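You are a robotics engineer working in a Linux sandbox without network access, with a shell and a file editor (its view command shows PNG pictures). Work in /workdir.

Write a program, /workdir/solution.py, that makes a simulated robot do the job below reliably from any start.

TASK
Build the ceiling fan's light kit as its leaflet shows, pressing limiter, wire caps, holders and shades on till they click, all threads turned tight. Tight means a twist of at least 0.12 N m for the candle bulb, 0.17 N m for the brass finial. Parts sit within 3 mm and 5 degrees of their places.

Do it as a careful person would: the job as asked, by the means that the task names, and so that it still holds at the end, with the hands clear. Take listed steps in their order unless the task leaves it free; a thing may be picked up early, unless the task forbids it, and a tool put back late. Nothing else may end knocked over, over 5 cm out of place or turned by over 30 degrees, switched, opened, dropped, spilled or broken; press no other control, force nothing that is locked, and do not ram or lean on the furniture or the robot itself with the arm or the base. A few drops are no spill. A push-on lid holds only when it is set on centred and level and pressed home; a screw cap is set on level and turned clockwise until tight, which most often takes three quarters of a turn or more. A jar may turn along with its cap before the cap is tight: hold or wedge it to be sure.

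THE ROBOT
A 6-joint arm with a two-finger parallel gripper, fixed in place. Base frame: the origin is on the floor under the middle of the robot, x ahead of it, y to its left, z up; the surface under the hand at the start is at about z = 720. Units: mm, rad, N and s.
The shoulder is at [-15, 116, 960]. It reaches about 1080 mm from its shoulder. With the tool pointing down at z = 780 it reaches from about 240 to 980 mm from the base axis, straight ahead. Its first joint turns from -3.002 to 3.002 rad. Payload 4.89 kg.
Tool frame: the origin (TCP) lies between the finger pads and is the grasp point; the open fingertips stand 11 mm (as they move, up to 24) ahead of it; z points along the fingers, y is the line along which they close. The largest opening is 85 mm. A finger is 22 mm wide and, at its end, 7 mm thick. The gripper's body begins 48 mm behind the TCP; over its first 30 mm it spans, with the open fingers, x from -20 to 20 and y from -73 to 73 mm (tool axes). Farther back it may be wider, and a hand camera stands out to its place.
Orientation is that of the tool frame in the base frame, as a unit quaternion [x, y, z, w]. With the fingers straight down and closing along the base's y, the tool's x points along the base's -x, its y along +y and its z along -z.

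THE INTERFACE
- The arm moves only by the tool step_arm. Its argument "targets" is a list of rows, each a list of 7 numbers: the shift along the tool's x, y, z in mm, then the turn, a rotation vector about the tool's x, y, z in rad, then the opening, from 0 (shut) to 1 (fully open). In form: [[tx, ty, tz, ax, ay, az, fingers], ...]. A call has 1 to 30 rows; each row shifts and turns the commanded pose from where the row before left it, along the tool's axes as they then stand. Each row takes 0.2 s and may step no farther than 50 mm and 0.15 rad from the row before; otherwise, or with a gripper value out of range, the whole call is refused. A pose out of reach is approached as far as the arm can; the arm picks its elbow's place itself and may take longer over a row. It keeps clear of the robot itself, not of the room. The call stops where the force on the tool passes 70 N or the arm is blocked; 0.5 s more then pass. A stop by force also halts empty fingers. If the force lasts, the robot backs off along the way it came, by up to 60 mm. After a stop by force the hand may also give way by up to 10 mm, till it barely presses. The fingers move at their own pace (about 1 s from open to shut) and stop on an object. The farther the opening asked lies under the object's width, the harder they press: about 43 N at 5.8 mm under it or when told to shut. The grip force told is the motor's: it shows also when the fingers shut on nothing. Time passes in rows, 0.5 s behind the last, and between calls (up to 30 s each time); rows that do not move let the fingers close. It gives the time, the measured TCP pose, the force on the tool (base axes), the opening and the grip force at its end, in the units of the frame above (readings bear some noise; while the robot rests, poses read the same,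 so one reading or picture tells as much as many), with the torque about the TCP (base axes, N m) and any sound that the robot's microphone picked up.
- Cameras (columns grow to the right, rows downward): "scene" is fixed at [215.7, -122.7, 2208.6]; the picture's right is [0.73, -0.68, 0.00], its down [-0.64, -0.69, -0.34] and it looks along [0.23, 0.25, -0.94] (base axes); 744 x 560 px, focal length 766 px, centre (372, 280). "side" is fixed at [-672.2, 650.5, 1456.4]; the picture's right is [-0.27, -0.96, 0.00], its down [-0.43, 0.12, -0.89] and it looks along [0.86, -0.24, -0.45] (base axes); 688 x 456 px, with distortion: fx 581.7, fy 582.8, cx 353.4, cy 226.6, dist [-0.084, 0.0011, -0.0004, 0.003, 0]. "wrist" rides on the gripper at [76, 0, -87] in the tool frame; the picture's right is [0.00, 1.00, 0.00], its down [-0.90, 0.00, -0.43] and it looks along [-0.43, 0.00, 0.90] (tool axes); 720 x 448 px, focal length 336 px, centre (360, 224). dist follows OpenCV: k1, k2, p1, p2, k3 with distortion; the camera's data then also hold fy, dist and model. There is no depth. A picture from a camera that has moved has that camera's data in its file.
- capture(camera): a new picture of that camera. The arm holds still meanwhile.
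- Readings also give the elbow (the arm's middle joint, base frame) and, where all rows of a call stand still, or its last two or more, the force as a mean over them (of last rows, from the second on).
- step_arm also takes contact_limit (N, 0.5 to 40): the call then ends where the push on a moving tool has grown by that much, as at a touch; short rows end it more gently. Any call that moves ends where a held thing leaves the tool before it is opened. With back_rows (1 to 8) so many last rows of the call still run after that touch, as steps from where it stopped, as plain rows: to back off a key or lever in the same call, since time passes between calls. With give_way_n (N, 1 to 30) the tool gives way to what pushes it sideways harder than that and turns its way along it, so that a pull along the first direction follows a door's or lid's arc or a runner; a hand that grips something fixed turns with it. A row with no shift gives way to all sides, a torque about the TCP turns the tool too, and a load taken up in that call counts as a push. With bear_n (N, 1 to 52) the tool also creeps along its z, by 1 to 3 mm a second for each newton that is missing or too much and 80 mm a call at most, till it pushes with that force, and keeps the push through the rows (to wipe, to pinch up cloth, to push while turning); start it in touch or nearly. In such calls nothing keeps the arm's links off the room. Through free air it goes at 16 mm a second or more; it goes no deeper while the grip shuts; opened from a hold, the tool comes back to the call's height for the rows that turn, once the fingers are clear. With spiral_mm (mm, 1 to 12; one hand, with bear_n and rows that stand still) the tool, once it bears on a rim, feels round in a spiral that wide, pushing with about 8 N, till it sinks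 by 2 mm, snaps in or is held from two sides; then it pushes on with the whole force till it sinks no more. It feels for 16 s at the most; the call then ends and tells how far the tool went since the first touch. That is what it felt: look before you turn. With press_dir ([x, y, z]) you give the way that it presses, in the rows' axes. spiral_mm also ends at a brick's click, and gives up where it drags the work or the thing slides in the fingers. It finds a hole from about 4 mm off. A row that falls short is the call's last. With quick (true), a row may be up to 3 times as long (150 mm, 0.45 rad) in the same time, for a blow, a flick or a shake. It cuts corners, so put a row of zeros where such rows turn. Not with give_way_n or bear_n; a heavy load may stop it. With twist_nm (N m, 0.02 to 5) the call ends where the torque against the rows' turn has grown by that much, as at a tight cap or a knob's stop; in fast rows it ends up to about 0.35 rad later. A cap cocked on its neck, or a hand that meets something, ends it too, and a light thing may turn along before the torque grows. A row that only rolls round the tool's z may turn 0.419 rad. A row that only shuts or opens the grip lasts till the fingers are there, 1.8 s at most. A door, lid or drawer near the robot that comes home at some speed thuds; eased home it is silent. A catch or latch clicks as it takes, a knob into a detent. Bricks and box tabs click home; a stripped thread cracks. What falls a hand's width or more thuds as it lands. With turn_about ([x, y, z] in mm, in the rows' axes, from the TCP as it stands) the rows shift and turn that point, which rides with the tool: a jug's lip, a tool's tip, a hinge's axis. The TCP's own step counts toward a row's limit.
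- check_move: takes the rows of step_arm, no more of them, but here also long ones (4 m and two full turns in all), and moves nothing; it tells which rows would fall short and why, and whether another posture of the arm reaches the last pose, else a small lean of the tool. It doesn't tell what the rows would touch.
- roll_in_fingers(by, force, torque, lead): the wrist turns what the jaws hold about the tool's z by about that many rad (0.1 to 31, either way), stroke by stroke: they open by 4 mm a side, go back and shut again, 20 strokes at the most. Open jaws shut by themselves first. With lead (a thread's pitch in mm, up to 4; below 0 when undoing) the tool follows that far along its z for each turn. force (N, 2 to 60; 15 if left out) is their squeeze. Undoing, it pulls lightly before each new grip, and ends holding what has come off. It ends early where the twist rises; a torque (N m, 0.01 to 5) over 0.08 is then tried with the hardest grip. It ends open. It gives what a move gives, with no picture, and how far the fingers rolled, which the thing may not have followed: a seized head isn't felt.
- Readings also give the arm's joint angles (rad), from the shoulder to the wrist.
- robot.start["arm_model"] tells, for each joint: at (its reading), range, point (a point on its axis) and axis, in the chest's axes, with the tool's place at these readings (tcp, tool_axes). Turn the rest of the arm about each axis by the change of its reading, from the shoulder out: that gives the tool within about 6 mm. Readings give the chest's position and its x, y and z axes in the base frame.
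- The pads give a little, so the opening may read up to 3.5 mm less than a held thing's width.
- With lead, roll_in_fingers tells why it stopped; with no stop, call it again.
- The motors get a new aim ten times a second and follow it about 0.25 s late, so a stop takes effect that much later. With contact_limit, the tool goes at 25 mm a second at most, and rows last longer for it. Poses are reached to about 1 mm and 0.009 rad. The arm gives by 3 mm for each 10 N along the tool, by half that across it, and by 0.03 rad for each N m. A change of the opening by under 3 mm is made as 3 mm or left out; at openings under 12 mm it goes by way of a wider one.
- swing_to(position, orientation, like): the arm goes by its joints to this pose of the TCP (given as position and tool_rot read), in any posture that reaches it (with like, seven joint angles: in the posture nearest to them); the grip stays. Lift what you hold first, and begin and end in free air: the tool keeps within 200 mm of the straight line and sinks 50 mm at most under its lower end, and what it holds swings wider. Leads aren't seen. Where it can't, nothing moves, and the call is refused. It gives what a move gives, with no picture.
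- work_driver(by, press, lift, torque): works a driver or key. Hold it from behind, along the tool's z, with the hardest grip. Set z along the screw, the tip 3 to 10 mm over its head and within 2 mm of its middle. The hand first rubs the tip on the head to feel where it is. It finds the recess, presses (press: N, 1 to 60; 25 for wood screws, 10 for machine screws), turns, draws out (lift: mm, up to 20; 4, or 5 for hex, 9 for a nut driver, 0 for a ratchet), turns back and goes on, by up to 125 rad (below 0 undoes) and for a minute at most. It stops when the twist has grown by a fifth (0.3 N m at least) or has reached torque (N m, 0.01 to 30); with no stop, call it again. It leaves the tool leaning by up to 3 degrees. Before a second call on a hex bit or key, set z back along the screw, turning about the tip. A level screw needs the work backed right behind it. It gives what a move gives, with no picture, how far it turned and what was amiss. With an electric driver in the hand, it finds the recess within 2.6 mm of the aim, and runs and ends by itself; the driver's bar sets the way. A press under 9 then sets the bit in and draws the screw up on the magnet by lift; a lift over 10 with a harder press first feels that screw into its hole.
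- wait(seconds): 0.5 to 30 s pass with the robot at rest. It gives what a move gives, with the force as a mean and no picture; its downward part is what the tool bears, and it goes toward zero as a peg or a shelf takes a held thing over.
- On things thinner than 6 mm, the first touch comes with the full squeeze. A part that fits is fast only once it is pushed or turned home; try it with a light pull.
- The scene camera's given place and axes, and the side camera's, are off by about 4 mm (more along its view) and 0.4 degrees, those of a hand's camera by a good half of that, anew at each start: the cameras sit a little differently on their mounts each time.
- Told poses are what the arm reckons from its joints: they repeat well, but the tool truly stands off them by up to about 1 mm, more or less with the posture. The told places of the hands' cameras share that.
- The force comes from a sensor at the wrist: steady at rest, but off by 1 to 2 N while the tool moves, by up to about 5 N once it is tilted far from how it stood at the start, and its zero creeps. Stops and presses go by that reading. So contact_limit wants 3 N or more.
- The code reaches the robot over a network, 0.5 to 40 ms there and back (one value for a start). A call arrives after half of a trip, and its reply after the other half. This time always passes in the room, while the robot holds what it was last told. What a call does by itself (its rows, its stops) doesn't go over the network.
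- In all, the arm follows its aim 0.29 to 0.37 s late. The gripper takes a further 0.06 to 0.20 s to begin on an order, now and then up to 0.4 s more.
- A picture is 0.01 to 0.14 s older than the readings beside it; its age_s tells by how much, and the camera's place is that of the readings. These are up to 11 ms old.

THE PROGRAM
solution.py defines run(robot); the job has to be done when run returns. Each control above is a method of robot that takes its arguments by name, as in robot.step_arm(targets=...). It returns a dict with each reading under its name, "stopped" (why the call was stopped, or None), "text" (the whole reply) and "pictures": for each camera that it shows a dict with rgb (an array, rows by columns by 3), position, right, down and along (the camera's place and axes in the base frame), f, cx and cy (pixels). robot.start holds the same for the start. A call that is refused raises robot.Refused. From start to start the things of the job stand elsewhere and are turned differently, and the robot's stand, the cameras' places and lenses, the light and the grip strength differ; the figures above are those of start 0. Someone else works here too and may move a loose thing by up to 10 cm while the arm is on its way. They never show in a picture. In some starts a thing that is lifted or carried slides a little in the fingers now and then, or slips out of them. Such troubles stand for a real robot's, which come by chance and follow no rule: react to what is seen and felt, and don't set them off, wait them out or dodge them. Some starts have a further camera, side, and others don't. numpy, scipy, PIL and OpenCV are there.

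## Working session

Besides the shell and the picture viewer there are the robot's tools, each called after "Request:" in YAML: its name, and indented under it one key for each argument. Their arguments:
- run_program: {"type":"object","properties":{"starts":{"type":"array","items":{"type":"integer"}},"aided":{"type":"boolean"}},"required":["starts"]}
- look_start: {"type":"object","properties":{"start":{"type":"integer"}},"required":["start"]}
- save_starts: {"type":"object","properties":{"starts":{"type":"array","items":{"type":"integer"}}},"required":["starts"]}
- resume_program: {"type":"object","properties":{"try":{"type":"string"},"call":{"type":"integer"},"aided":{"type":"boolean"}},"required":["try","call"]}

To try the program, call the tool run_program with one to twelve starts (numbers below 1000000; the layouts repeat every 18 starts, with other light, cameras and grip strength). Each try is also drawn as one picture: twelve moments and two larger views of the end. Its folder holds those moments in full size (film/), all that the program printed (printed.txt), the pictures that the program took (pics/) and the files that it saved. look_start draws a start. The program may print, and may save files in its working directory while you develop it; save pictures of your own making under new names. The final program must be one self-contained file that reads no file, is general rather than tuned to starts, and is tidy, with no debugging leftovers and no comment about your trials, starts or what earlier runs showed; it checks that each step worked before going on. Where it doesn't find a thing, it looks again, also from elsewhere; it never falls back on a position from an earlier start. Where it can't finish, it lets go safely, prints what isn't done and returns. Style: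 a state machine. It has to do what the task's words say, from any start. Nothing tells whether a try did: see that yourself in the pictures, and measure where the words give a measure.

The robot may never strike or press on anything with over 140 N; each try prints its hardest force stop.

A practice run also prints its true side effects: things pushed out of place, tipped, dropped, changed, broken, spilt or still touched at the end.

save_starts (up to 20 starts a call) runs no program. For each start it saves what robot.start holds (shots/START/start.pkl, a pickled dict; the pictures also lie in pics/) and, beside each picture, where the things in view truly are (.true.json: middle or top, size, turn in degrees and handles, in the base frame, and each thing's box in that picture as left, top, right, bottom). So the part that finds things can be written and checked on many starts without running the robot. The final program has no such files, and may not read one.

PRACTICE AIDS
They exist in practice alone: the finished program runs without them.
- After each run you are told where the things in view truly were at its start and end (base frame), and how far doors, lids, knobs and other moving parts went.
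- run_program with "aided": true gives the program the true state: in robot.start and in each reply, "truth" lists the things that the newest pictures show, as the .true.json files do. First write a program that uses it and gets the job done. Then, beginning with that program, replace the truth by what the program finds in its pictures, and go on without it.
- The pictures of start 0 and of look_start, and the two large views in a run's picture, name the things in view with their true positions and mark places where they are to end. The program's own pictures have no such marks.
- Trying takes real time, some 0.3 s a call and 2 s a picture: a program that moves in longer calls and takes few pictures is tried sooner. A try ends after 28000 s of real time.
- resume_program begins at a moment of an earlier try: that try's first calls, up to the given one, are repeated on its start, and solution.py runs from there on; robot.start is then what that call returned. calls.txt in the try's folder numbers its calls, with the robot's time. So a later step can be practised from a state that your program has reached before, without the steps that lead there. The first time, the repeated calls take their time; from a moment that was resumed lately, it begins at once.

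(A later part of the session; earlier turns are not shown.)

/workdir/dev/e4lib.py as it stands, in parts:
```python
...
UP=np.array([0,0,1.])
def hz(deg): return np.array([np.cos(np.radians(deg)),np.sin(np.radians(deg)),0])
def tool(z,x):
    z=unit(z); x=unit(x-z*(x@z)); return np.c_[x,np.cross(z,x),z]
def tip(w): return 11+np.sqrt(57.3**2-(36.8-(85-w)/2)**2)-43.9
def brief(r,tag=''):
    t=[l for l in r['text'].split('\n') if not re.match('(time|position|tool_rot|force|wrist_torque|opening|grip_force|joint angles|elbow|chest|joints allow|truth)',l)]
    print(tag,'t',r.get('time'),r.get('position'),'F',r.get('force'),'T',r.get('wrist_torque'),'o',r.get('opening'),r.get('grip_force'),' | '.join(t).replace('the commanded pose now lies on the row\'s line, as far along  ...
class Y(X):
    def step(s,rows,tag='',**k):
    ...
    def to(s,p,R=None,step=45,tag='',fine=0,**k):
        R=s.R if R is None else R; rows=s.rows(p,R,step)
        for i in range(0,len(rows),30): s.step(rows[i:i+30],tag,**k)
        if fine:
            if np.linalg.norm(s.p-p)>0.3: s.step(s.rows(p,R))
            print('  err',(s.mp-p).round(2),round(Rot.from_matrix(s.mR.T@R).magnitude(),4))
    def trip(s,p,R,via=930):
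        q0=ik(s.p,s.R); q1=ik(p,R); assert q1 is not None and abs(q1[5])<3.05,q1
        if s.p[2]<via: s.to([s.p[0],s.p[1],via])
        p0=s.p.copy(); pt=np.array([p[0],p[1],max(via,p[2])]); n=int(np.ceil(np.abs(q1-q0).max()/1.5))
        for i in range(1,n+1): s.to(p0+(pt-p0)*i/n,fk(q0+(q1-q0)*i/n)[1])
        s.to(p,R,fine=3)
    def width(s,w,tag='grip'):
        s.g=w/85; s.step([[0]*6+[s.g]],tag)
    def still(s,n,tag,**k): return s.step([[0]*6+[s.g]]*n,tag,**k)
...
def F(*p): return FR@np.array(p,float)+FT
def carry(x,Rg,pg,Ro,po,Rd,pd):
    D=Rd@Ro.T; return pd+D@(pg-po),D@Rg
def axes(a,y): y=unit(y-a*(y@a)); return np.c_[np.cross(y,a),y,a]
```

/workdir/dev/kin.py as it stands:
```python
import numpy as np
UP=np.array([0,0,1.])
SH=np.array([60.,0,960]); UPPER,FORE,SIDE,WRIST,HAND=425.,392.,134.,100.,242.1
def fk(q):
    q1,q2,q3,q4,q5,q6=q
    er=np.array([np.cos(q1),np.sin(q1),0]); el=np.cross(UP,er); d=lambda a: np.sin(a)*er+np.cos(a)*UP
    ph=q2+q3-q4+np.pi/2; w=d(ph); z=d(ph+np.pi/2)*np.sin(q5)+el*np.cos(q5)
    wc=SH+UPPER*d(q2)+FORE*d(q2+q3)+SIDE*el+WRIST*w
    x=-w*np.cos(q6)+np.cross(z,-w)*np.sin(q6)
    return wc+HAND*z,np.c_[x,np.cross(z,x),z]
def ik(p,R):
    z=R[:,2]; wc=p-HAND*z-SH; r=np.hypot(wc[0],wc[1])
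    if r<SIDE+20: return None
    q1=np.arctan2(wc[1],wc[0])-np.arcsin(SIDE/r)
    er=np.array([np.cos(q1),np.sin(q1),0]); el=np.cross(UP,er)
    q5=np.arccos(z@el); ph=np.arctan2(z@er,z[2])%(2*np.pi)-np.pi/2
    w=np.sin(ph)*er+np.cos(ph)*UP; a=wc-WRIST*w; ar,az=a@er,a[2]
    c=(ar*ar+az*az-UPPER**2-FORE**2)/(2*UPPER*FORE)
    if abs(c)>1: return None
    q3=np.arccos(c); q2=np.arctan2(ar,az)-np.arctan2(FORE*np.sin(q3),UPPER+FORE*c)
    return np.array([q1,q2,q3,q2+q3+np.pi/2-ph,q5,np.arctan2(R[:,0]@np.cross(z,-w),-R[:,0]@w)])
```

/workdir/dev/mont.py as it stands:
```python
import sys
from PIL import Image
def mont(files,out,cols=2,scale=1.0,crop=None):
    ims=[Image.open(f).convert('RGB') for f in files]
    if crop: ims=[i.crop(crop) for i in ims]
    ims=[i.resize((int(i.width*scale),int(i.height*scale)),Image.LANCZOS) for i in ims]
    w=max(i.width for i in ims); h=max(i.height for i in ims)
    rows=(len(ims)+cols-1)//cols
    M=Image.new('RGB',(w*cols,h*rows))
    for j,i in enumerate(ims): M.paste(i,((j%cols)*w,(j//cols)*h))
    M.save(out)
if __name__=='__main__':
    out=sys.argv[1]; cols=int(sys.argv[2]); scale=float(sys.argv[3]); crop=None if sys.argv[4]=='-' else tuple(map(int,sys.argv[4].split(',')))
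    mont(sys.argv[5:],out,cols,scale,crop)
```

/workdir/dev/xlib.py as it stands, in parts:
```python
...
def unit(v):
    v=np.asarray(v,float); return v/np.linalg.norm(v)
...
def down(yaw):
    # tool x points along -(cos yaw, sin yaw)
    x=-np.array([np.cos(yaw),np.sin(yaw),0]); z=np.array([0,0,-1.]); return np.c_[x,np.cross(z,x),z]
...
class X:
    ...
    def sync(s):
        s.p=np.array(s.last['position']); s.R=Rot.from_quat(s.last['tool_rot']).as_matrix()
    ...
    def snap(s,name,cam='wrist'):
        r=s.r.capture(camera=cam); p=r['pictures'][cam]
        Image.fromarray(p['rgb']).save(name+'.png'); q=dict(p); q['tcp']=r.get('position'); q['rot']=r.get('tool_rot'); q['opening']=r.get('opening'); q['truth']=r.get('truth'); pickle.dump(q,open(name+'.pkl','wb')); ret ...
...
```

```bash
cd /workdir; cat runs/013_start0/printed.txt | cut -c1-260
```

```text
grip t 388.2 [511.8, 313.7, 880.3] F [0.1, 0.4, 0.4] T [-0.03, -0.01, -0.01] o 24.1 42.5 mean force: [-0.05, 0.27, 0.59]
t0 t 390.1 [512.0, 313.5, 879.3] F [-5.4, 1.5, 25.2] T [0.16, 0.2, 0.04] o 24.4 42.8 mean force: [-5.08, 1.33, 23.67]
0.136t1 t 391.9 [512.4, 313.5, 878.2] F [-6.1, 1.1, 25.9] T [0.22, 0.13, 0.13] o 24.4 42.4 mean force: [-5.29, 1.05, 24.58]
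0.195     [([511.0, 313.0, 791.0], -48.0, 0), ([511.0, 313.0, 866.0], 125.0, 0)]
t2 t 393.7 [512.4, 313.6, 877.4] F [-4.0, -1.1, 25.8] T [0.27, 0.07, 0.23] o 24.4 43.4 mean force: [-4.26, -0.79, 24.9]
0.257t3 t 395.5 [512.6, 313.5, 876.2] F [-3.4, 0.1, 24.4] T [0.22, 0.05, 0.23] o 24.1 42.3 mean force: [-3.39, 0.1, 23.74]
0.309     [([511.0, 313.0, 791.0], -48.0, 0), ([511.0, 313.0, 866.0], 121.0, 0)]
t4 t 397.3 [512.6, 313.6, 874.9] F [-4.0, -1.1, 26.2] T [0.42, 0.02, 0.2] o 24.4 43.2 mean force: [-3.71, -0.81, 24.62]
0.37t5 t 399.1 [512.6, 313.5, 874.5] F [-3.4, -1.2, 23.3] T [0.46, 0.09, 0.32] o 24.4 42.8 mean force: [-3.42, -1.5, 24.36]
0.431     [([511.0, 313.0, 791.0], -48.0, 0), ([511.0, 313.0, 866.0], 118.0, 0)]
t6 t 401.0 [512.7, 313.3, 874.0] F [-3.7, -0.8, 24.0] T [0.35, 0.13, 0.26] o 24.9 42.9 mean force: [-3.6, -1.07, 24.69]
0.492t7 t 402.8 [512.9, 313.2, 873.7] F [-4.3, -1.7, 25.9] T [0.43, 0.13, 0.3] o 25.2 42.6 mean force: [-3.98, -1.52, 25.07]
0.55     [([511.0, 313.0, 791.0], -48.0, 0), ([511.0, 313.0, 866.0], 117.0, 0)]
t8 t 404.6 [512.8, 313.2, 873.5] F [-4.5, -1.7, 24.6] T [0.43, 0.06, 0.27] o 25.2 43.2 mean force: [-4.51, -1.65, 24.64]
0.607t9 t 406.4 [512.2, 313.4, 873.5] F [-4.2, -1.2, 22.9] T [0.41, -0.03, 0.29] o 25.2 43.5 mean force: [-5.09, -1.53, 24.55]
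0.668     [([511.0, 313.0, 791.0], -48.0, 0), ([511.0, 313.0, 866.0], 117.0, 0)]
t10 t 408.2 [512.0, 313.3, 873.4] F [-7.4, -0.3, 25.4] T [0.68, -0.12, 0.26] o 25.2 42.8 mean force: [-7.11, -0.04, 25.13]
0.731t11 t 410.0 [511.9, 313.4, 873.4] F [-6.2, 0.4, 25.2] T [0.49, 0.01, 0.28] o 24.9 42.8 mean force: [-6.7, 0.0, 25.31]
0.787     [([511.0, 313.0, 791.0], -48.0, 0), ([511.0, 313.0, 866.0], 116.0, 0)]
t12 t 411.9 [511.9, 313.5, 873.2] F [-6.6, 0.2, 24.4] T [0.32, 0.08, 0.1] o 24.9 43.1 mean force: [-6.74, 0.49, 24.69]
0.852t13 t 413.7 [511.7, 313.7, 873.2] F [-6.2, 0.9, 22.2] T [0.39, -0.04, 0.14] o 24.4 43.0 mean force: [-7.32, 0.36, 24.42]
0.916     [([511.0, 313.0, 791.0], -48.0, 0), ([511.0, 313.0, 866.0], 116.0, 0)]
t14 t 415.5 [511.4, 314.0, 873.2] F [-10.5, -0.1, 26.1] T [0.24, 0.17, 0.1] o 24.4 43.1 mean force: [-9.88, -0.07, 25.28]
0.979t15 t 417.3 [511.2, 313.9, 873.0] F [-8.5, 3.4, 25.5] T [0.12, -0.08, -0.17] o 24.4 42.6 mean force: [-9.0, 2.2, 24.59]
1.054     [([511.0, 313.0, 791.0], -48.0, 0), ([511.0, 313.0, 866.0], 116.0, 0)]
t16 t 419.1 [511.3, 313.9, 872.2] F [-10.2, 1.9, 24.8] T [0.51, -0.19, 0.23] o 24.1 42.8 mean force: [-9.2, 2.19, 24.25]
1.098t17 t 420.9 [511.3, 314.0, 872.1] F [-10.2, 1.8, 25.7] T [0.38, 0.02, 0.35] o 23.5 42.8 mean force: [-8.87, 2.35, 24.35]
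1.15     [([512.0, 313.0, 791.0], -48.0, 0), ([512.0, 313.0, 866.0], 114.0, 0)]
grip t 423.0 [511.3, 314.0, 872.1] F [-0.1, -0.2, 0.6] T [0.03, -0.01, 0.0] o 45.6 0.1 mean force: [-0.27, -0.18, 0.65]
```

```bash
cd /workdir
cat > dev/e10.py <<'EOF'
def tr(r,names=('holder','fitter')):
    print('    ',[(t['centre'],t['yaw'],t['tilt']) for t in r.get('truth') or [] if any(n in t.get('name','') for n in names) and t['centre'][2]>745])
def run(robot):
    x=Y(robot); x.g=1.0
    po=np.array([558.6,104.6,720.7]); R=down(0.3); pg=po+UP*(6+tip(59))
    x.trip(pg+UP*30,R); x.to(pg,R,fine=1); x.width(0); x.to(pg+UP*60,tag='lift'); x.snap('holheld')
    pd=F(79.2,-79.2,65)+pg-po
    x.trip(pd+UP*45,R,via=900); x.snap('holover'); x.to(pd-UP*3,step=3,contact_limit=4,tag='down'); print('gap',x.mp-pd); x.snap('holon')
    for f in (5,8,12,16,20,25,30):
        x.still(5,'bear%d'%f,bear_n=f); print('gap',x.mp-pd); s='snap' in x.last['text']; tr(robot.capture(camera='side'))
        if s: break
    x.width(75); x.to(x.p+UP*60); x.snap('holdone'); tr(robot.capture(camera='side'))
EOF
cat dev/xlib.py dev/kin.py dev/e4lib.py dev/e10.py > solution.py
```

```text
(no output)
```

Request:
resume_program:
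  try: "011_start0"
  call: 170
  aided: true

```text
start 0: the program ran to its end; ended at 430 s after 30 calls; force stops 0; side effects: none; picture: runs/014_start0/film.png
truly, at the start (base frame, mm): fan light fitter middle [511.0, 313.0, 791.0], turned -49.0 degrees; hub cover middle [853.0, 213.0, 747.0], turned 170.0 degrees; shade holder middle [558.0, 105.0, 730.0], turned -49.0 degrees; candle bulb middle [645.0, 464.0, 738.0], turned 163.0 degrees; glass shade middle [304.0, 694.0, 768.0], turned -138.0 degrees; shade holder middle [609.0, -7.0, 730.0], turned -41.0 degrees; candle bulb middle [649.0, 213.0, 738.0], turned 171.0 degrees; glass shade middle [414.0, 591.0, 768.0], turned 175.0 degrees; shade holder middle [858.0, -130.0, 730.0], turned -92.0 degrees; candle bulb middle [759.0, 275.0, 738.0], turned 9.0 degrees; glass shade middle [330.0, 449.0, 768.0], turned -42.0 degrees; shade holder middle [888.0, 43.0, 730.0], turned 15.0 degrees; candle bulb middle [684.0, 15.0, 738.0], turned 127.0 degrees; glass shade middle [216.0, 565.0, 768.0], turned 152.0 degrees; wire cap middle [409.0, 211.0, 727.0], turned 26.0 degrees; wire cap middle [441.0, 189.0, 727.0], turned 64.0 degrees
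truly, at the end (base frame, mm): fan light fitter middle [511.0, 313.0, 791.0], turned -49.0 degrees; hub cover middle [512.0, 313.0, 821.0], turned 170.0 degrees; shade holder middle [504.0, 201.0, 796.0], turned -51.0 degrees; candle bulb middle [645.0, 464.0, 738.0], turned 163.0 degrees; glass shade middle [304.0, 694.0, 768.0], turned -138.0 degrees; shade holder middle [609.0, -7.0, 730.0], turned -41.0 degrees; candle bulb middle [649.0, 213.0, 738.0], turned 171.0 degrees; glass shade middle [414.0, 591.0, 768.0], turned 175.0 degrees; shade holder middle [858.0, -130.0, 730.0], turned -92.0 degrees; candle bulb middle [759.0, 275.0, 738.0], turned 9.0 degrees; glass shade middle [330.0, 449.0, 768.0], turned -42.0 degrees; shade holder middle [888.0, 43.0, 730.0], turned 15.0 degrees; candle bulb middle [684.0, 15.0, 738.0], turned 127.0 degrees; glass shade middle [216.0, 565.0, 768.0], turned 152.0 degrees; wire cap middle [441.0, 189.0, 727.0], turned 64.0 degrees; brass finial middle [511.0, 313.0, 865.0], turned 121.0 degrees
  err [ 0.7  -0.6   0.58] 0.003
  err [0.2  0.3  0.38] 0.0022
grip t 407.1 [558.8, 104.8, 746.4] F [0.3, 0.3, 0.5] T [-0.04, 0.03, 0.01] o 58.0 41.7 mean force: [0.2, 0.17, 0.63]
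lift t 408.1 [558.5, 105.0, 806.3] F [-0.1, 0.1, -0.4] T [-0.01, -0.03, -0.02] o 58.0 41.1 
  err [-0.15  0.1  -0.56] 0.0022
down t 414.8 [505.5, 201.0, 826.8] F [0.4, 0.0, 1.1] T [-0.01, 0.03, 0.0] o 58.0 41.0 stopped in row 12: the force on the tool changed by as much as was asked; 
gap [ 0.24802792 -0.09751747 15.33658875]
bear5 t 416.6 [505.5, 201.3, 825.8] F [-0.5, -0.3, 3.1] T [0.04, -0.04, -0.01] o 58.0 41.2 mean force: [-0.15, -0.06, 2.99]
gap [ 0.24802792  0.20248253 14.33658875]
     [([511.0, 313.0, 791.0], -49.0, 0), ([504.0, 201.0, 809.0], -50.0, 1)]
bear8 t 418.2 [505.7, 201.4, 825.3] F [-1.1, -0.2, 6.9] T [0.0, 0.02, 0.0] o 58.0 41.5 mean force: [-0.84, -0.07, 6.27]
gap [ 0.44802792  0.30248253 13.83658875]
     [([511.0, 313.0, 791.0], -49.0, 0), ([504.0, 201.0, 809.0], -50.0, 1)]
bear12 t 419.9 [505.7, 201.2, 821.1] F [-0.7, 0.0, 3.4] T [-0.01, 0.01, 0.0] o 58.0 41.6 mean force: [-1.31, -0.08, 7.33]
gap [0.44802792 0.10248253 9.63658875]
     [([511.0, 313.0, 791.0], -49.0, 0), ([504.0, 201.0, 805.0], -50.0, 0)]
bear16 t 421.5 [505.6, 201.0, 817.8] F [-4.4, -0.4, 14.3] T [-0.04, -0.03, -0.02] o 58.0 41.8 mean force: [-3.29, -0.32, 10.78]
gap [ 0.34802792 -0.09751747  6.33658875]
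     [([511.0, 313.0, 791.0], -49.0, 0), ([504.0, 201.0, 801.0], -50.0, 1)]
bear20 t 423.1 [505.6, 201.2, 815.9] F [-5.4, -0.6, 19.0] T [-0.07, 0.04, 0.12] o 58.0 42.0 mean force: [-5.24, -0.63, 17.94]
gap [0.34802792 0.10248253 4.43658875]
     [([511.0, 313.0, 791.0], -49.0, 0), ([504.0, 201.0, 800.0], -50.0, 2)]
bear25 t 424.7 [505.4, 201.1, 813.0] F [-3.9, 1.6, 21.9] T [-0.03, -0.01, 0.23] o 57.7 41.3 mean force: [-4.73, 0.08, 21.05]
gap [0.14802792 0.00248253 1.53658875]
     [([511.0, 313.0, 791.0], -49.0, 0), ([504.0, 201.0, 800.0], -50.0, 4)]
bear30 t 426.4 [506.4, 201.3, 808.6] F [-5.3, 1.2, 27.3] T [0.0, 0.11, 0.17] o 57.7 40.5 mean force: [-4.16, 1.49, 24.29] | heard: snap
gap [ 1.14802792  0.20248253 -2.86341125]
     [([511.0, 313.0, 791.0], -49.0, 0), ([504.0, 201.0, 796.0], -51.0, 0)]
grip t 428.4 [506.4, 201.4, 808.6] F [-0.1, 0.0, 0.5] T [0.0, -0.01, 0.01] o 75.6 0.1 mean force: [-0.31, 0.14, 0.55]
     [([511.0, 313.0, 791.0], -49.0, 0), ([504.0, 201.0, 796.0], -51.0, 0)]
```

```bash
cd /workdir; cat runs/014_start0/printed.txt | cut -c1-260
```

```text
  err [ 0.7  -0.6   0.58] 0.003
  err [0.2  0.3  0.38] 0.0022
grip t 407.1 [558.8, 104.8, 746.4] F [0.3, 0.3, 0.5] T [-0.04, 0.03, 0.01] o 58.0 41.7 mean force: [0.2, 0.17, 0.63]
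lift t 408.1 [558.5, 105.0, 806.3] F [-0.1, 0.1, -0.4] T [-0.01, -0.03, -0.02] o 58.0 41.1 
  err [-0.15  0.1  -0.56] 0.0022
down t 414.8 [505.5, 201.0, 826.8] F [0.4, 0.0, 1.1] T [-0.01, 0.03, 0.0] o 58.0 41.0 stopped in row 12: the force on the tool changed by as much as was asked; 
gap [ 0.24802792 -0.09751747 15.33658875]
bear5 t 416.6 [505.5, 201.3, 825.8] F [-0.5, -0.3, 3.1] T [0.04, -0.04, -0.01] o 58.0 41.2 mean force: [-0.15, -0.06, 2.99]
gap [ 0.24802792  0.20248253 14.33658875]
     [([511.0, 313.0, 791.0], -49.0, 0), ([504.0, 201.0, 809.0], -50.0, 1)]
bear8 t 418.2 [505.7, 201.4, 825.3] F [-1.1, -0.2, 6.9] T [0.0, 0.02, 0.0] o 58.0 41.5 mean force: [-0.84, -0.07, 6.27]
gap [ 0.44802792  0.30248253 13.83658875]
     [([511.0, 313.0, 791.0], -49.0, 0), ([504.0, 201.0, 809.0], -50.0, 1)]
bear12 t 419.9 [505.7, 201.2, 821.1] F [-0.7, 0.0, 3.4] T [-0.01, 0.01, 0.0] o 58.0 41.6 mean force: [-1.31, -0.08, 7.33]
gap [0.44802792 0.10248253 9.63658875]
     [([511.0, 313.0, 791.0], -49.0, 0), ([504.0, 201.0, 805.0], -50.0, 0)]
bear16 t 421.5 [505.6, 201.0, 817.8] F [-4.4, -0.4, 14.3] T [-0.04, -0.03, -0.02] o 58.0 41.8 mean force: [-3.29, -0.32, 10.78]
gap [ 0.34802792 -0.09751747  6.33658875]
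     [([511.0, 313.0, 791.0], -49.0, 0), ([504.0, 201.0, 801.0], -50.0, 1)]
bear20 t 423.1 [505.6, 201.2, 815.9] F [-5.4, -0.6, 19.0] T [-0.07, 0.04, 0.12] o 58.0 42.0 mean force: [-5.24, -0.63, 17.94]
gap [0.34802792 0.10248253 4.43658875]
     [([511.0, 313.0, 791.0], -49.0, 0), ([504.0, 201.0, 800.0], -50.0, 2)]
bear25 t 424.7 [505.4, 201.1, 813.0] F [-3.9, 1.6, 21.9] T [-0.03, -0.01, 0.23] o 57.7 41.3 mean force: [-4.73, 0.08, 21.05]
gap [0.14802792 0.00248253 1.53658875]
     [([511.0, 313.0, 791.0], -49.0, 0), ([504.0, 201.0, 800.0], -50.0, 4)]
bear30 t 426.4 [506.4, 201.3, 808.6] F [-5.3, 1.2, 27.3] T [0.0, 0.11, 0.17] o 57.7 40.5 mean force: [-4.16, 1.49, 24.29] | heard: snap
gap [ 1.14802792  0.20248253 -2.86341125]
     [([511.0, 313.0, 791.0], -49.0, 0), ([504.0, 201.0, 796.0], -51.0, 0)]
grip t 428.4 [506.4, 201.4, 808.6] F [-0.1, 0.0, 0.5] T [0.0, -0.01, 0.01] o 75.6 0.1 mean force: [-0.31, 0.14, 0.55]
     [([511.0, 313.0, 791.0], -49.0, 0), ([504.0, 201.0, 796.0], -51.0, 0)]
```

```bash
cd /workdir; ls runs/014_start0/pics | head -30; python dev/mont.py v/m.png 2 1.0 - runs/014_start0/holheld.png runs/014_start0/holover.png runs/014_start0/holon.png runs/014_start0/holdone.png
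```

```text
220_wrist.json
220_wrist.png
224_wrist.json
224_wrist.png
226_wrist.json
226_wrist.png
228_side.json
228_side.png
230_side.json
230_side.png
232_side.json
232_side.png
234_side.json
234_side.png
236_side.json
236_side.png
238_side.json
238_side.png
240_side.json
240_side.png
243_wrist.json
243_wrist.png
244_side.json
244_side.png
```

View /workdir/v/m.png

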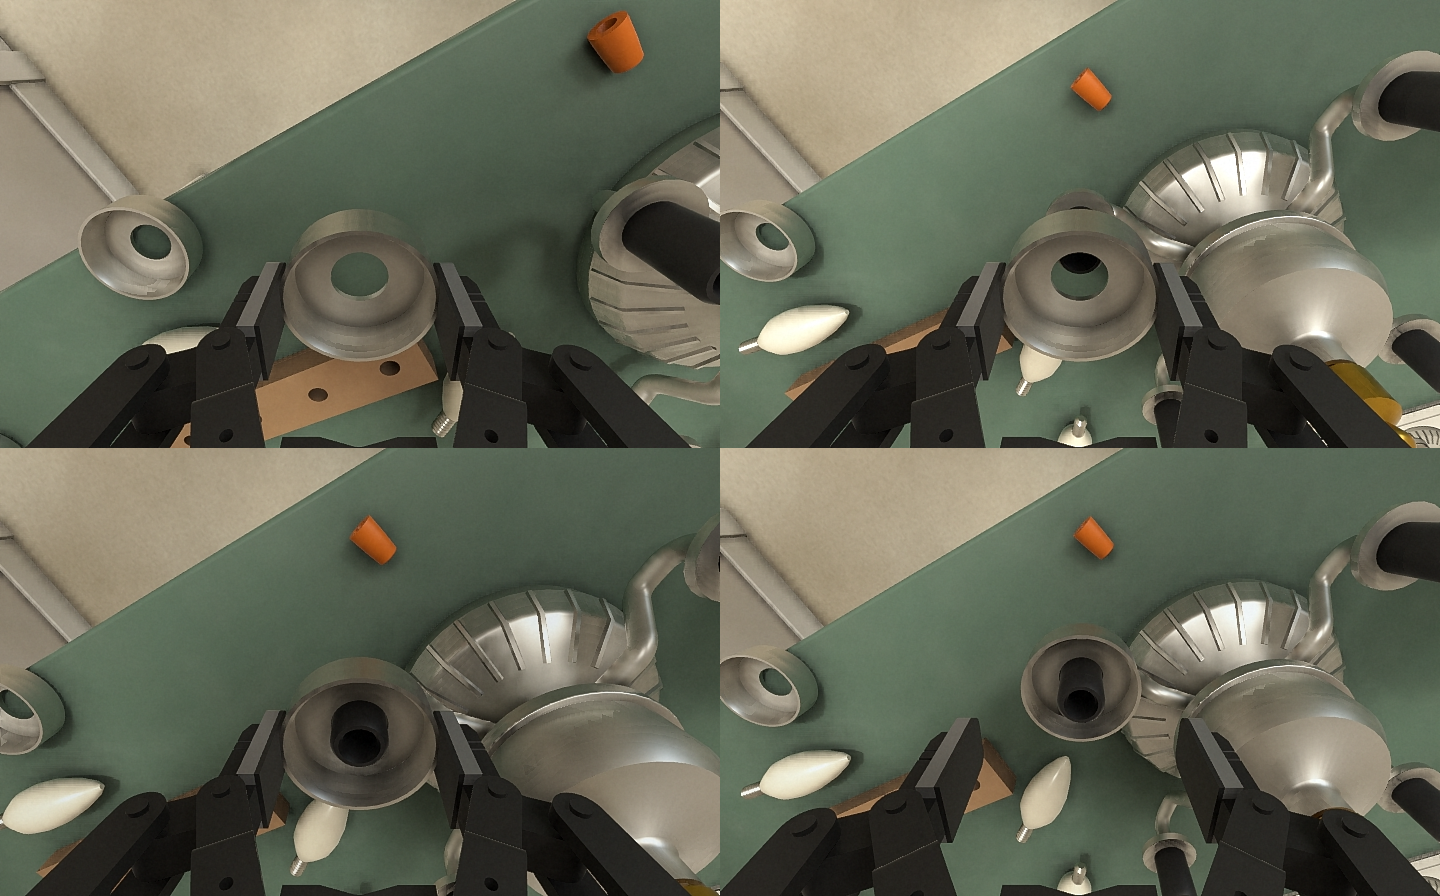

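```bash
cd /workdir
tail -5 runs/014_start0/calls.txt
cat > dev/e11.py <<'EOF'
def tr(r,names=('bulb','fitter')):
    print('    ',[(t['centre'],t['yaw'],t['tilt']) for t in r.get('truth') or [] if any(n in t.get('name','') for n in names) and t['centre'][2]>745])
def run(robot):
    x=Y(robot); x.g=55/85
    h=hz(126.6); a=unit(h-UP*np.tan(np.radians(4.9))); po=np.array([711.9,-20.8,741.7]); Ro=axes(a,np.cross(UP,h))
    th=np.radians(42); z=-h*np.sin(th)-UP*np.cos(th); Rg=tool(z,UP); c=po+a*46.4; pg=c+z*(9-tip(35))
    print(ik(pg,Rg))
    x.trip(pg-z*30+UP*20,Rg,via=950); x.snap('bulbpre'); x.to(pg,Rg,fine=1,tag='at'); x.width(0); x.to(pg+UP*60,tag='lift'); x.snap('bulbheld')
    S=np.array([504.2,201.2,721.24+97.2])
    for yy in range(0,360,15):
        p,R=carry(x,Rg,pg,Ro,po,axes(UP,hz(yy)),S)
        q=ik(p,R)
        if q is not None and R[1,2]>0.6 and abs(q[5])<3 and abs(R[0,2])<0.3: print(yy,q); break
    x.trip(p+UP*12,R,via=950); x.snap('bulbover'); x.to(p-UP*20,step=2,contact_limit=3,tag='down'); print('gap',x.mp-p); x.snap('bulbon'); tr(robot.capture(camera='side'))
    x.width(50); x.to(x.p-R[:,2]*30+UP*10); x.snap('bulbfree'); tr(robot.capture(camera='side'))
EOF
cat dev/xlib.py dev/kin.py dev/e4lib.py dev/e11.py > solution.py
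```

```text
196 426.4 s capture
197 428.4 s step_arm
198 429.4 s step_arm
199 429.4 s capture
200 429.6 s capture
```

Request:
resume_program:
  try: "014_start0"
  call: 198
  aided: true

```text
start 0: the program ran to its end; ended at 453 s after 22 calls; force stops 0; side effects: none; picture: runs/015_start0/film.png
truly, at the start (base frame, mm): fan light fitter middle [511.0, 313.0, 791.0], turned -49.0 degrees; hub cover middle [853.0, 213.0, 747.0], turned 170.0 degrees; shade holder middle [558.0, 105.0, 730.0], turned -49.0 degrees; candle bulb middle [645.0, 464.0, 738.0], turned 163.0 degrees; glass shade middle [304.0, 694.0, 768.0], turned -138.0 degrees; shade holder middle [609.0, -7.0, 730.0], turned -41.0 degrees; candle bulb middle [649.0, 213.0, 738.0], turned 171.0 degrees; glass shade middle [414.0, 591.0, 768.0], turned 175.0 degrees; shade holder middle [858.0, -130.0, 730.0], turned -92.0 degrees; candle bulb middle [759.0, 275.0, 738.0], turned 9.0 degrees; glass shade middle [330.0, 449.0, 768.0], turned -42.0 degrees; shade holder middle [888.0, 43.0, 730.0], turned 15.0 degrees; candle bulb middle [684.0, 15.0, 738.0], turned 127.0 degrees; glass shade middle [216.0, 565.0, 768.0], turned 152.0 degrees; wire cap middle [409.0, 211.0, 727.0], turned 26.0 degrees; wire cap middle [441.0, 189.0, 727.0], turned 64.0 degrees
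truly, at the end (base frame, mm): fan light fitter middle [511.0, 312.0, 791.0], turned -49.0 degrees; hub cover middle [512.0, 312.0, 821.0], turned 170.0 degrees; shade holder middle [503.0, 201.0, 796.0], turned -51.0 degrees; candle bulb middle [645.0, 464.0, 738.0], turned 163.0 degrees; glass shade middle [304.0, 694.0, 768.0], turned -138.0 degrees; shade holder middle [609.0, -7.0, 730.0], turned -41.0 degrees; candle bulb middle [649.0, 213.0, 738.0], turned 171.0 degrees; glass shade middle [414.0, 591.0, 768.0], turned 175.0 degrees; shade holder middle [858.0, -130.0, 730.0], turned -92.0 degrees; candle bulb middle [759.0, 275.0, 738.0], turned 9.0 degrees; glass shade middle [330.0, 449.0, 768.0], turned -42.0 degrees; shade holder middle [888.0, 43.0, 730.0], turned 15.0 degrees; candle bulb middle [503.0, 201.0, 855.0], turned -106.0 degrees; glass shade middle [216.0, 565.0, 768.0], turned 152.0 degrees; wire cap middle [441.0, 189.0, 727.0], turned 64.0 degrees; brass finial middle [511.0, 312.0, 865.0], turned 120.0 degrees
[ 0.03806663  0.81150344  1.99153075  3.2738115   2.15553763 -2.31564892]
  err [-0.81  0.26 -1.06] 0.0084
at t 438.6 [678.0, 23.9, 747.8] F [0.1, -0.8, 0.4] T [0.11, 0.01, 0.02] o 55.7 0.1 
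  err [-0.68 -0.03 -0.47] 0.0043
grip t 440.2 [678.5, 24.1, 747.9] F [0.1, -1.0, 1.3] T [0.14, 0.05, 0.02] o 33.9 43.3 mean force: [0.3, -0.99, 0.97]
lift t 441.2 [678.7, 23.9, 808.1] F [0.0, -0.7, 0.0] T [0.08, -0.02, 0.01] o 33.9 43.3 
165 [-0.33988147  0.20189525  2.45409769  2.55321819  0.65153516 -1.69978459]
  err [ 0.63 -0.08 -0.39] 0.0051
down t 450.9 [501.3, 190.2, 866.0] F [1.3, 0.7, 1.5] T [-0.13, 0.14, 0.12] o 33.9 42.4 stopped in row 12: the force on the tool changed by as much as was asked; 
gap [ 0.02548938 -0.08192498 -7.38856041]
     [([511.0, 312.0, 791.0], -49.0, 0), ([503.0, 201.0, 855.0], -106.0, 0)]
grip t 452.3 [501.3, 190.2, 866.0] F [1.2, 0.6, 1.2] T [-0.12, 0.15, 0.13] o 50.1 0.0 mean force: [1.2, 0.69, 1.33]
     [([511.0, 312.0, 791.0], -49.0, 0), ([503.0, 201.0, 855.0], -106.0, 0)]
```

```bash
cd /workdir; python dev/mont.py v/m.png 2 1.0 - runs/015_start0/bulbpre.png runs/015_start0/bulbheld.png runs/015_start0/bulbon.png runs/015_start0/bulbfree.png; tail -6 runs/015_start0/calls.txt
```

```text
215 450.9 s capture
216 451.1 s capture
217 452.3 s step_arm
218 453.1 s step_arm
219 453.1 s capture
220 453.3 s capture
```

View /workdir/v/m.png

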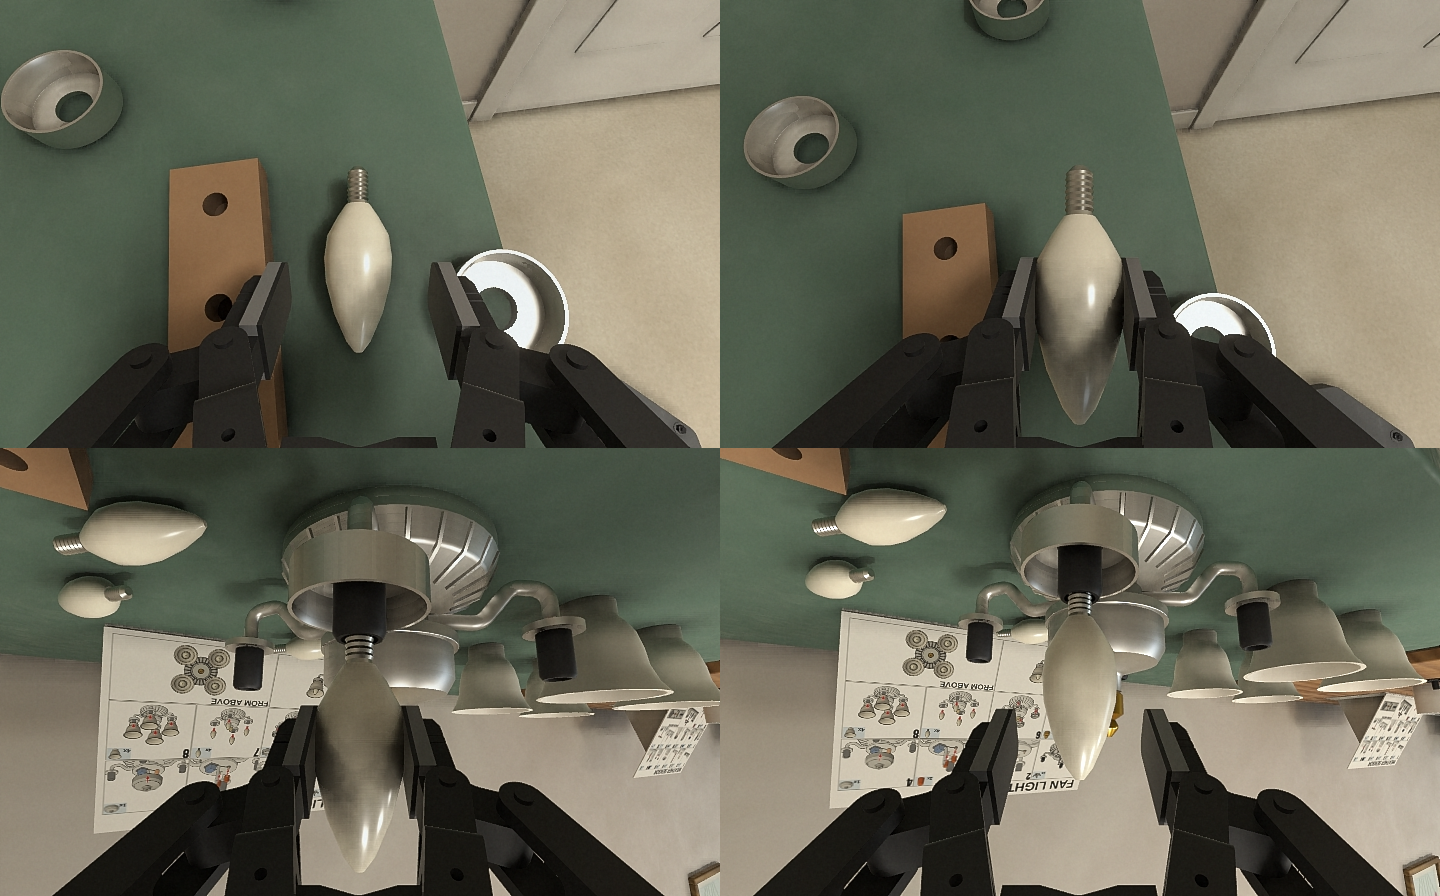

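```bash
cd /workdir
cat > dev/e12.py <<'EOF'
def tr(r,names=('bulb','fitter')):
    print('    ',[(t['centre'],t['yaw'],t['tilt']) for t in r.get('truth') or [] if any(n in t.get('name','') for n in names) and t['centre'][2]>745])
def run(robot):
    x=Y(robot); x.g=50/85; x.to(x.p+UP*50); x.sync()
    R=down(0.3); pg=np.array([504.0,201.0,721.24+126+tip(35)])
    x.trip(pg+UP*60,R,via=940); x.snap('bulbabove'); x.to(pg,R,fine=1,tag='at')
    for i in range(8):
        r=robot.roll_in_fingers(by=6.28,force=15,torque=0.14,lead=2.0); brief(r,'roll%d'%i)
        x.last=r; x.sync(); x.g=r['opening']/85
        tr(robot.capture(camera='wrist'))
        if r['fingers rolled']<6: break
    x.width(0)
    for i in range(10):
        x.step([[0,0,0,0,0,0.03,0]]+[[0]*7]*3,'t%d'%i); print(round(x.last['joint angles'][6],3),end='')
        if i%2==1: tr(robot.capture(camera='wrist'))
    x.width(55); x.to(x.p+UP*70); x.snap('bulbdone')
EOF
cat dev/xlib.py dev/kin.py dev/e4lib.py dev/e12.py > solution.py
```

```text
(no output)
```

Request:
resume_program:
  try: "015_start0"
  call: 218
  aided: true

```text
start 0: the program ran to its end; ended at 580 s after 31 calls; force stops 0; side effects: none; picture: runs/016_start0/film.png
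truly, at the start (base frame, mm): fan light fitter middle [511.0, 313.0, 791.0], turned -49.0 degrees; hub cover middle [853.0, 213.0, 747.0], turned 170.0 degrees; shade holder middle [558.0, 105.0, 730.0], turned -49.0 degrees; candle bulb middle [645.0, 464.0, 738.0], turned 163.0 degrees; glass shade middle [304.0, 694.0, 768.0], turned -138.0 degrees; shade holder middle [609.0, -7.0, 730.0], turned -41.0 degrees; candle bulb middle [649.0, 213.0, 738.0], turned 171.0 degrees; glass shade middle [414.0, 591.0, 768.0], turned 175.0 degrees; shade holder middle [858.0, -130.0, 730.0], turned -92.0 degrees; candle bulb middle [759.0, 275.0, 738.0], turned 9.0 degrees; glass shade middle [330.0, 449.0, 768.0], turned -42.0 degrees; shade holder middle [888.0, 43.0, 730.0], turned 15.0 degrees; candle bulb middle [684.0, 15.0, 738.0], turned 127.0 degrees; glass shade middle [216.0, 565.0, 768.0], turned 152.0 degrees; wire cap middle [409.0, 211.0, 727.0], turned 26.0 degrees; wire cap middle [441.0, 189.0, 727.0], turned 64.0 degrees
truly, at the end (base frame, mm): fan light fitter middle [511.0, 312.0, 791.0], turned -50.0 degrees; hub cover middle [512.0, 312.0, 821.0], turned 169.0 degrees; shade holder middle [502.0, 200.0, 796.0], turned -52.0 degrees; candle bulb middle [645.0, 464.0, 738.0], turned 163.0 degrees; glass shade middle [304.0, 694.0, 768.0], turned -138.0 degrees; shade holder middle [609.0, -7.0, 730.0], turned -41.0 degrees; candle bulb middle [649.0, 213.0, 738.0], turned 171.0 degrees; glass shade middle [414.0, 591.0, 768.0], turned 175.0 degrees; shade holder middle [858.0, -130.0, 730.0], turned -92.0 degrees; candle bulb middle [759.0, 275.0, 738.0], turned 9.0 degrees; glass shade middle [330.0, 449.0, 768.0], turned -42.0 degrees;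 shade holder middle [888.0, 43.0, 730.0], turned 15.0 degrees; candle bulb middle [502.0, 200.0, 848.0], turned -106.0 degrees; glass shade middle [216.0, 565.0, 768.0], turned 152.0 degrees; wire cap middle [441.0, 189.0, 727.0], turned 64.0 degrees; brass finial middle [511.0, 312.0, 865.0], turned 120.0 degrees
, 0.55, 0.22] | fingers rolled: 6.283 | strokes: 4
     [([511.0, 312.0, 791.0], -49.0, 0), ([503.0, 200.0, 853.0], -105.0, 0)]
roll1 t 522.8 [504.5, 200.1, 866.9] F [-0.2, 0.4, 0.4] T [-0.04, -0.02, 0.0] o 48.4 0.2 mean force: [-0.11, 0.25, 0.47] | fingers rolled: 6.283 | strokes: 4
     [([511.0, 312.0, 791.0], -49.0, 0), ([503.0, 200.0, 850.0], -103.0, 0)]
roll2 t 562.9 [504.2, 199.8, 865.3] F [0.0, 0.2, 1.0] T [-0.03, 0.01, -0.01] o 48.4 0.2 mean force: [0.11, 0.06, 0.98] | fingers rolled: 5.934 | strokes: 5 | stopped: the twist at the wrist rose to the torque asked for
     [([511.0, 312.0, 791.0], -49.0, 0), ([504.0, 200.0, 848.0], -97.0, 0)]
grip t 564.1 [504.2, 199.8, 865.5] F [0.1, 0.0, 1.5] T [0.0, 0.02, -0.02] o 33.6 42.6 mean force: [0.09, 0.07, 1.32]
t0 t 565.5 [504.2, 199.8, 865.5] F [0.2, 0.3, 0.9] T [-0.05, 0.01, 0.16] o 33.6 43.0 mean force: [0.33, 0.13, 0.95]
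-0.237t1 t 566.9 [504.2, 199.8, 865.5] F [0.2, 0.1, 0.5] T [-0.03, 0.03, 0.2] o 33.6 43.5 mean force: [0.1, 0.11, 0.54]
-0.208     [([511.0, 312.0, 791.0], -49.0, 0), ([503.0, 200.0, 848.0], -100.0, 0)]
t2 t 568.3 [504.1, 199.8, 865.5] F [-0.3, 0.2, 0.7] T [-0.04, -0.03, 0.18] o 33.6 42.7 mean force: [-0.04, -0.16, 0.75]
-0.18t3 t 569.7 [504.1, 199.8, 865.5] F [0.1, 0.2, 1.1] T [-0.03, 0.0, 0.13] o 33.6 42.5 mean force: [0.09, 0.16, 0.95]
-0.148     [([511.0, 312.0, 791.0], -49.0, 0), ([503.0, 200.0, 848.0], -103.0, 0)]
t4 t 571.2 [504.1, 199.8, 865.5] F [0.0, -0.1, 0.5] T [-0.01, 0.0, 0.17] o 33.6 42.7 mean force: [0.15, 0.01, 0.6]
-0.119t5 t 572.6 [504.2, 199.8, 865.5] F [0.3, -0.1, 0.2] T [-0.01, -0.01, 0.35] o 33.3 43.0 mean force: [0.42, -0.16, 0.34]
-0.091     [([511.0, 312.0, 791.0], -49.0, 0), ([503.0, 200.0, 848.0], -106.0, 0)]
t6 t 574.0 [504.5, 199.9, 865.4] F [0.8, 0.0, 0.0] T [0.07, -0.06, 0.27] o 33.3 42.5 mean force: [0.54, 0.11, 0.15]
-0.059t7 t 575.4 [504.5, 199.9, 865.4] F [0.2, -0.3, 0.6] T [0.0, 0.0, 0.18] o 32.8 42.9 mean force: [0.24, -0.33, 0.53]
-0.031     [([511.0, 312.0, 791.0], -49.0, 0), ([503.0, 200.0, 848.0], -106.0, 0)]
t8 t 576.8 [504.7, 200.0, 865.5] F [0.7, 0.5, 0.8] T [-0.04, -0.08, 0.19] o 32.5 43.2 mean force: [0.74, 0.28, 0.69]
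0.0t9 t 578.2 [504.0, 199.9, 865.4] F [-0.8, 0.3, 0.7] T [-0.01, 0.02, 0.49] o 32.5 43.2 mean force: [-0.67, 0.37, 0.92]
0.021     [([511.0, 312.0, 791.0], -49.0, 0), ([502.0, 200.0, 848.0], -106.0, 0)]
grip t 579.5 [504.0, 199.9, 865.4] F [-0.3, 0.5, 0.5] T [-0.06, -0.04, -0.02] o 55.7 0.1 mean force: [-0.42, 0.37, 0.73]
```

```bash
cd /workdir; head -22 runs/016_start0/printed.txt | cut -c1-260; tail -32 runs/016_start0/calls.txt | grep -v capture
```

```text
  err [ 0.3   0.4  -0.01] 0.0064
at t 459.6 [503.8, 200.5, 870.6] F [0.2, 0.5, 0.7] T [-0.07, 0.03, 0.01] o 50.1 0.1 
  err [-0.2  -0.5   0.19] 0.0064
roll0 t 490.0 [504.7, 200.3, 868.7] F [-0.5, 0.6, 0.4] T [-0.08, -0.06, 0.0] o 48.7 0.0 mean force: [-0.16, 0.55, 0.22] | fingers rolled: 6.283 | strokes: 4
     [([511.0, 312.0, 791.0], -49.0, 0), ([503.0, 200.0, 853.0], -105.0, 0)]
roll1 t 522.8 [504.5, 200.1, 866.9] F [-0.2, 0.4, 0.4] T [-0.04, -0.02, 0.0] o 48.4 0.2 mean force: [-0.11, 0.25, 0.47] | fingers rolled: 6.283 | strokes: 4
     [([511.0, 312.0, 791.0], -49.0, 0), ([503.0, 200.0, 850.0], -103.0, 0)]
roll2 t 562.9 [504.2, 199.8, 865.3] F [0.0, 0.2, 1.0] T [-0.03, 0.01, -0.01] o 48.4 0.2 mean force: [0.11, 0.06, 0.98] | fingers rolled: 5.934 | strokes: 5 | stopped: the twist at the wrist rose to the torque asked for
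     [([511.0, 312.0, 791.0], -49.0, 0), ([504.0, 200.0, 848.0], -97.0, 0)]
grip t 564.1 [504.2, 199.8, 865.5] F [0.1, 0.0, 1.5] T [0.0, 0.02, -0.02] o 33.6 42.6 mean force: [0.09, 0.07, 1.32]
t0 t 565.5 [504.2, 199.8, 865.5] F [0.2, 0.3, 0.9] T [-0.05, 0.01, 0.16] o 33.6 43.0 mean force: [0.33, 0.13, 0.95]
-0.237t1 t 566.9 [504.2, 199.8, 865.5] F [0.2, 0.1, 0.5] T [-0.03, 0.03, 0.2] o 33.6 43.5 mean force: [0.1, 0.11, 0.54]
-0.208     [([511.0, 312.0, 791.0], -49.0, 0), ([503.0, 200.0, 848.0], -100.0, 0)]
t2 t 568.3 [504.1, 199.8, 865.5] F [-0.3, 0.2, 0.7] T [-0.04, -0.03, 0.18] o 33.6 42.7 mean force: [-0.04, -0.16, 0.75]
-0.18t3 t 569.7 [504.1, 199.8, 865.5] F [0.1, 0.2, 1.1] T [-0.03, 0.0, 0.13] o 33.6 42.5 mean force: [0.09, 0.16, 0.95]
-0.148     [([511.0, 312.0, 791.0], -49.0, 0), ([503.0, 200.0, 848.0], -103.0, 0)]
t4 t 571.2 [504.1, 199.8, 865.5] F [0.0, -0.1, 0.5] T [-0.01, 0.0, 0.17] o 33.6 42.7 mean force: [0.15, 0.01, 0.6]
-0.119t5 t 572.6 [504.2, 199.8, 865.5] F [0.3, -0.1, 0.2] T [-0.01, -0.01, 0.35] o 33.3 43.0 mean force: [0.42, -0.16, 0.34]
-0.091     [([511.0, 312.0, 791.0], -49.0, 0), ([503.0, 200.0, 848.0], -106.0, 0)]
t6 t 574.0 [504.5, 199.9, 865.4] F [0.8, 0.0, 0.0] T [0.07, -0.06, 0.27] o 33.3 42.5 mean force: [0.54, 0.11, 0.15]
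-0.059t7 t 575.4 [504.5, 199.9, 865.4] F [0.2, -0.3, 0.6] T [0.0, 0.0, 0.18] o 32.8 42.9 mean force: [0.24, -0.33, 0.53]
-0.031     [([511.0, 312.0, 791.0], -49.0, 0), ([503.0, 200.0, 848.0], -106.0, 0)]
218 453.1 s step_arm
219 454.1 s step_arm
220 455.9 s step_arm
221 457.6 s step_arm
222 458.4 s step_arm
224 459.6 s step_arm
225 490.0 s roll_in_fingers
227 522.8 s roll_in_fingers
229 562.9 s roll_in_fingers
231 564.1 s step_arm
232 565.5 s step_arm
233 566.9 s step_arm
235 568.3 s step_arm
236 569.7 s step_arm
238 571.2 s step_arm
239 572.6 s step_arm
241 574.0 s step_arm
242 575.4 s step_arm
244 576.8 s step_arm
245 578.2 s step_arm
247 579.5 s step_arm
248 580.5 s step_arm
```

```bash
cd /workdir
cat > dev/e13.py <<'EOF'
def tr(r,names=('glass','fitter')):
    print('    ',[(t['centre'],t['yaw'],t['tilt']) for t in r.get('truth') or [] if any(n in t.get('name','') for n in names) and t['centre'][2]>772])
def run(robot):
    x=Y(robot); x.g=35/85
    po=np.array([330.56,449.8,720.7]); R=down(0.9); pg=po+UP*(74+tip(55))
    x.trip(pg+UP*50,R,via=960); x.snap('shpre'); x.to(pg,R,fine=1,tag='at'); x.width(85); x.still(3,'held'); x.snap('shgrip'); x.to(pg+UP*20,step=10,tag='lift'); x.snap('shheld'); tr(robot.capture(camera='side'))
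    x.to(pg+UP*110,tag='lift2');  tr(robot.capture(camera='side'))
    x.to(pg+UP*3,tag='back'); x.to(pg-UP*2,step=2,contact_limit=4,tag='down'); x.width(35); x.to(pg+UP*60); tr(robot.capture(camera='side'))
EOF
cat dev/xlib.py dev/kin.py dev/e4lib.py dev/e13.py > solution.py
```

```text
(no output)
```

Request:
resume_program:
  try: "016_start0"
  call: 248
  aided: true

```text
start 0: the program ran to its end; ended at 598 s after 18 calls; force stops 0; side effects: none; picture: runs/017_start0/film.png
truly, at the start (base frame, mm): fan light fitter middle [511.0, 313.0, 791.0], turned -49.0 degrees; hub cover middle [853.0, 213.0, 747.0], turned 170.0 degrees; shade holder middle [558.0, 105.0, 730.0], turned -49.0 degrees; candle bulb middle [645.0, 464.0, 738.0], turned 163.0 degrees; glass shade middle [304.0, 694.0, 768.0], turned -138.0 degrees; shade holder middle [609.0, -7.0, 730.0], turned -41.0 degrees; candle bulb middle [649.0, 213.0, 738.0], turned 171.0 degrees; glass shade middle [414.0, 591.0, 768.0], turned 175.0 degrees; shade holder middle [858.0, -130.0, 730.0], turned -92.0 degrees; candle bulb middle [759.0, 275.0, 738.0], turned 9.0 degrees; glass shade middle [330.0, 449.0, 768.0], turned -42.0 degrees; shade holder middle [888.0, 43.0, 730.0], turned 15.0 degrees; candle bulb middle [684.0, 15.0, 738.0], turned 127.0 degrees; glass shade middle [216.0, 565.0, 768.0], turned 152.0 degrees; wire cap middle [409.0, 211.0, 727.0], turned 26.0 degrees; wire cap middle [441.0, 189.0, 727.0], turned 64.0 degrees
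truly, at the end (base frame, mm): fan light fitter middle [511.0, 312.0, 791.0], turned -50.0 degrees; hub cover middle [512.0, 312.0, 821.0], turned 169.0 degrees; shade holder middle [502.0, 200.0, 796.0], turned -52.0 degrees; candle bulb middle [645.0, 464.0, 738.0], turned 163.0 degrees; glass shade middle [304.0, 694.0, 768.0], turned -138.0 degrees; shade holder middle [609.0, -7.0, 730.0], turned -41.0 degrees; candle bulb middle [649.0, 213.0, 738.0], turned 171.0 degrees; glass shade middle [414.0, 591.0, 768.0], turned 175.0 degrees; shade holder middle [858.0, -130.0, 730.0], turned -92.0 degrees; candle bulb middle [759.0, 275.0, 738.0], turned 9.0 degrees; glass shade middle [331.0, 448.0, 768.0], turned -41.0 degrees; shade holder middle [888.0, 43.0, 730.0], turned 15.0 degrees; candle bulb middle [502.0, 200.0, 848.0], turned -106.0 degrees; glass shade middle [216.0, 565.0, 768.0], turned 152.0 degrees; wire cap middle [441.0, 189.0, 727.0], turned 64.0 degrees; brass finial middle [511.0, 312.0, 865.0], turned 120.0 degrees
  err [0.24 0.   0.41] 0.005
at t 588.0 [330.8, 449.8, 815.0] F [-0.4, 0.1, 1.1] T [-0.02, -0.04, 0.01] o 35.6 0.0 
  err [0.24 0.   0.21] 0.005
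grip t 589.6 [330.6, 449.6, 815.6] F [-1.2, -0.1, 3.5] T [-0.01, -0.09, 0.0] o 86.0 0.0 mean force: [-0.77, -0.03, 2.23]
held t 590.8 [330.6, 449.6, 815.6] F [-0.9, 0.1, 3.3] T [-0.05, -0.05, 0.0] o 86.0 0.0 mean force: [-1.11, -0.13, 3.25]
lift t 592.0 [330.5, 449.7, 834.9] F [-0.2, 0.2, 0.6] T [-0.02, -0.02, -0.03] o 85.1 0.1 
     [([511.0, 312.0, 791.0], -50.0, 0)]
lift2 t 593.2 [330.4, 450.4, 924.6] F [-0.4, 0.3, 0.0] T [-0.05, -0.03, -0.01] o 85.1 0.1 
     [([511.0, 312.0, 791.0], -50.0, 0)]
back t 594.4 [328.9, 451.8, 823.9] F [-4.6, 2.0, 18.6] T [0.53, 0.56, 0.03] o 86.0 2.5 
down t 595.5 [328.7, 452.3, 824.2] F [-1.5, 0.0, 5.7] T [0.15, 0.1, 0.03] o 86.0 1.2 stopped in row 3: the force on the tool changed by as much as was asked; 
grip t 597.1 [329.2, 451.5, 823.6] F [0.1, 0.5, 0.1] T [-0.07, 0.03, 0.0] o 35.3 0.0 mean force: [-1.47, 0.65, 4.65]
     [([511.0, 312.0, 791.0], -50.0, 0)]
```

```bash
cd /workdir; python dev/mont.py v/m.png 2 1.0 - runs/017_start0/shpre.png runs/017_start0/shgrip.png runs/017_start0/shheld.png $(ls runs/017_start0/pics/*side.png | sed -n 2p)
```

```text
(no output)
```

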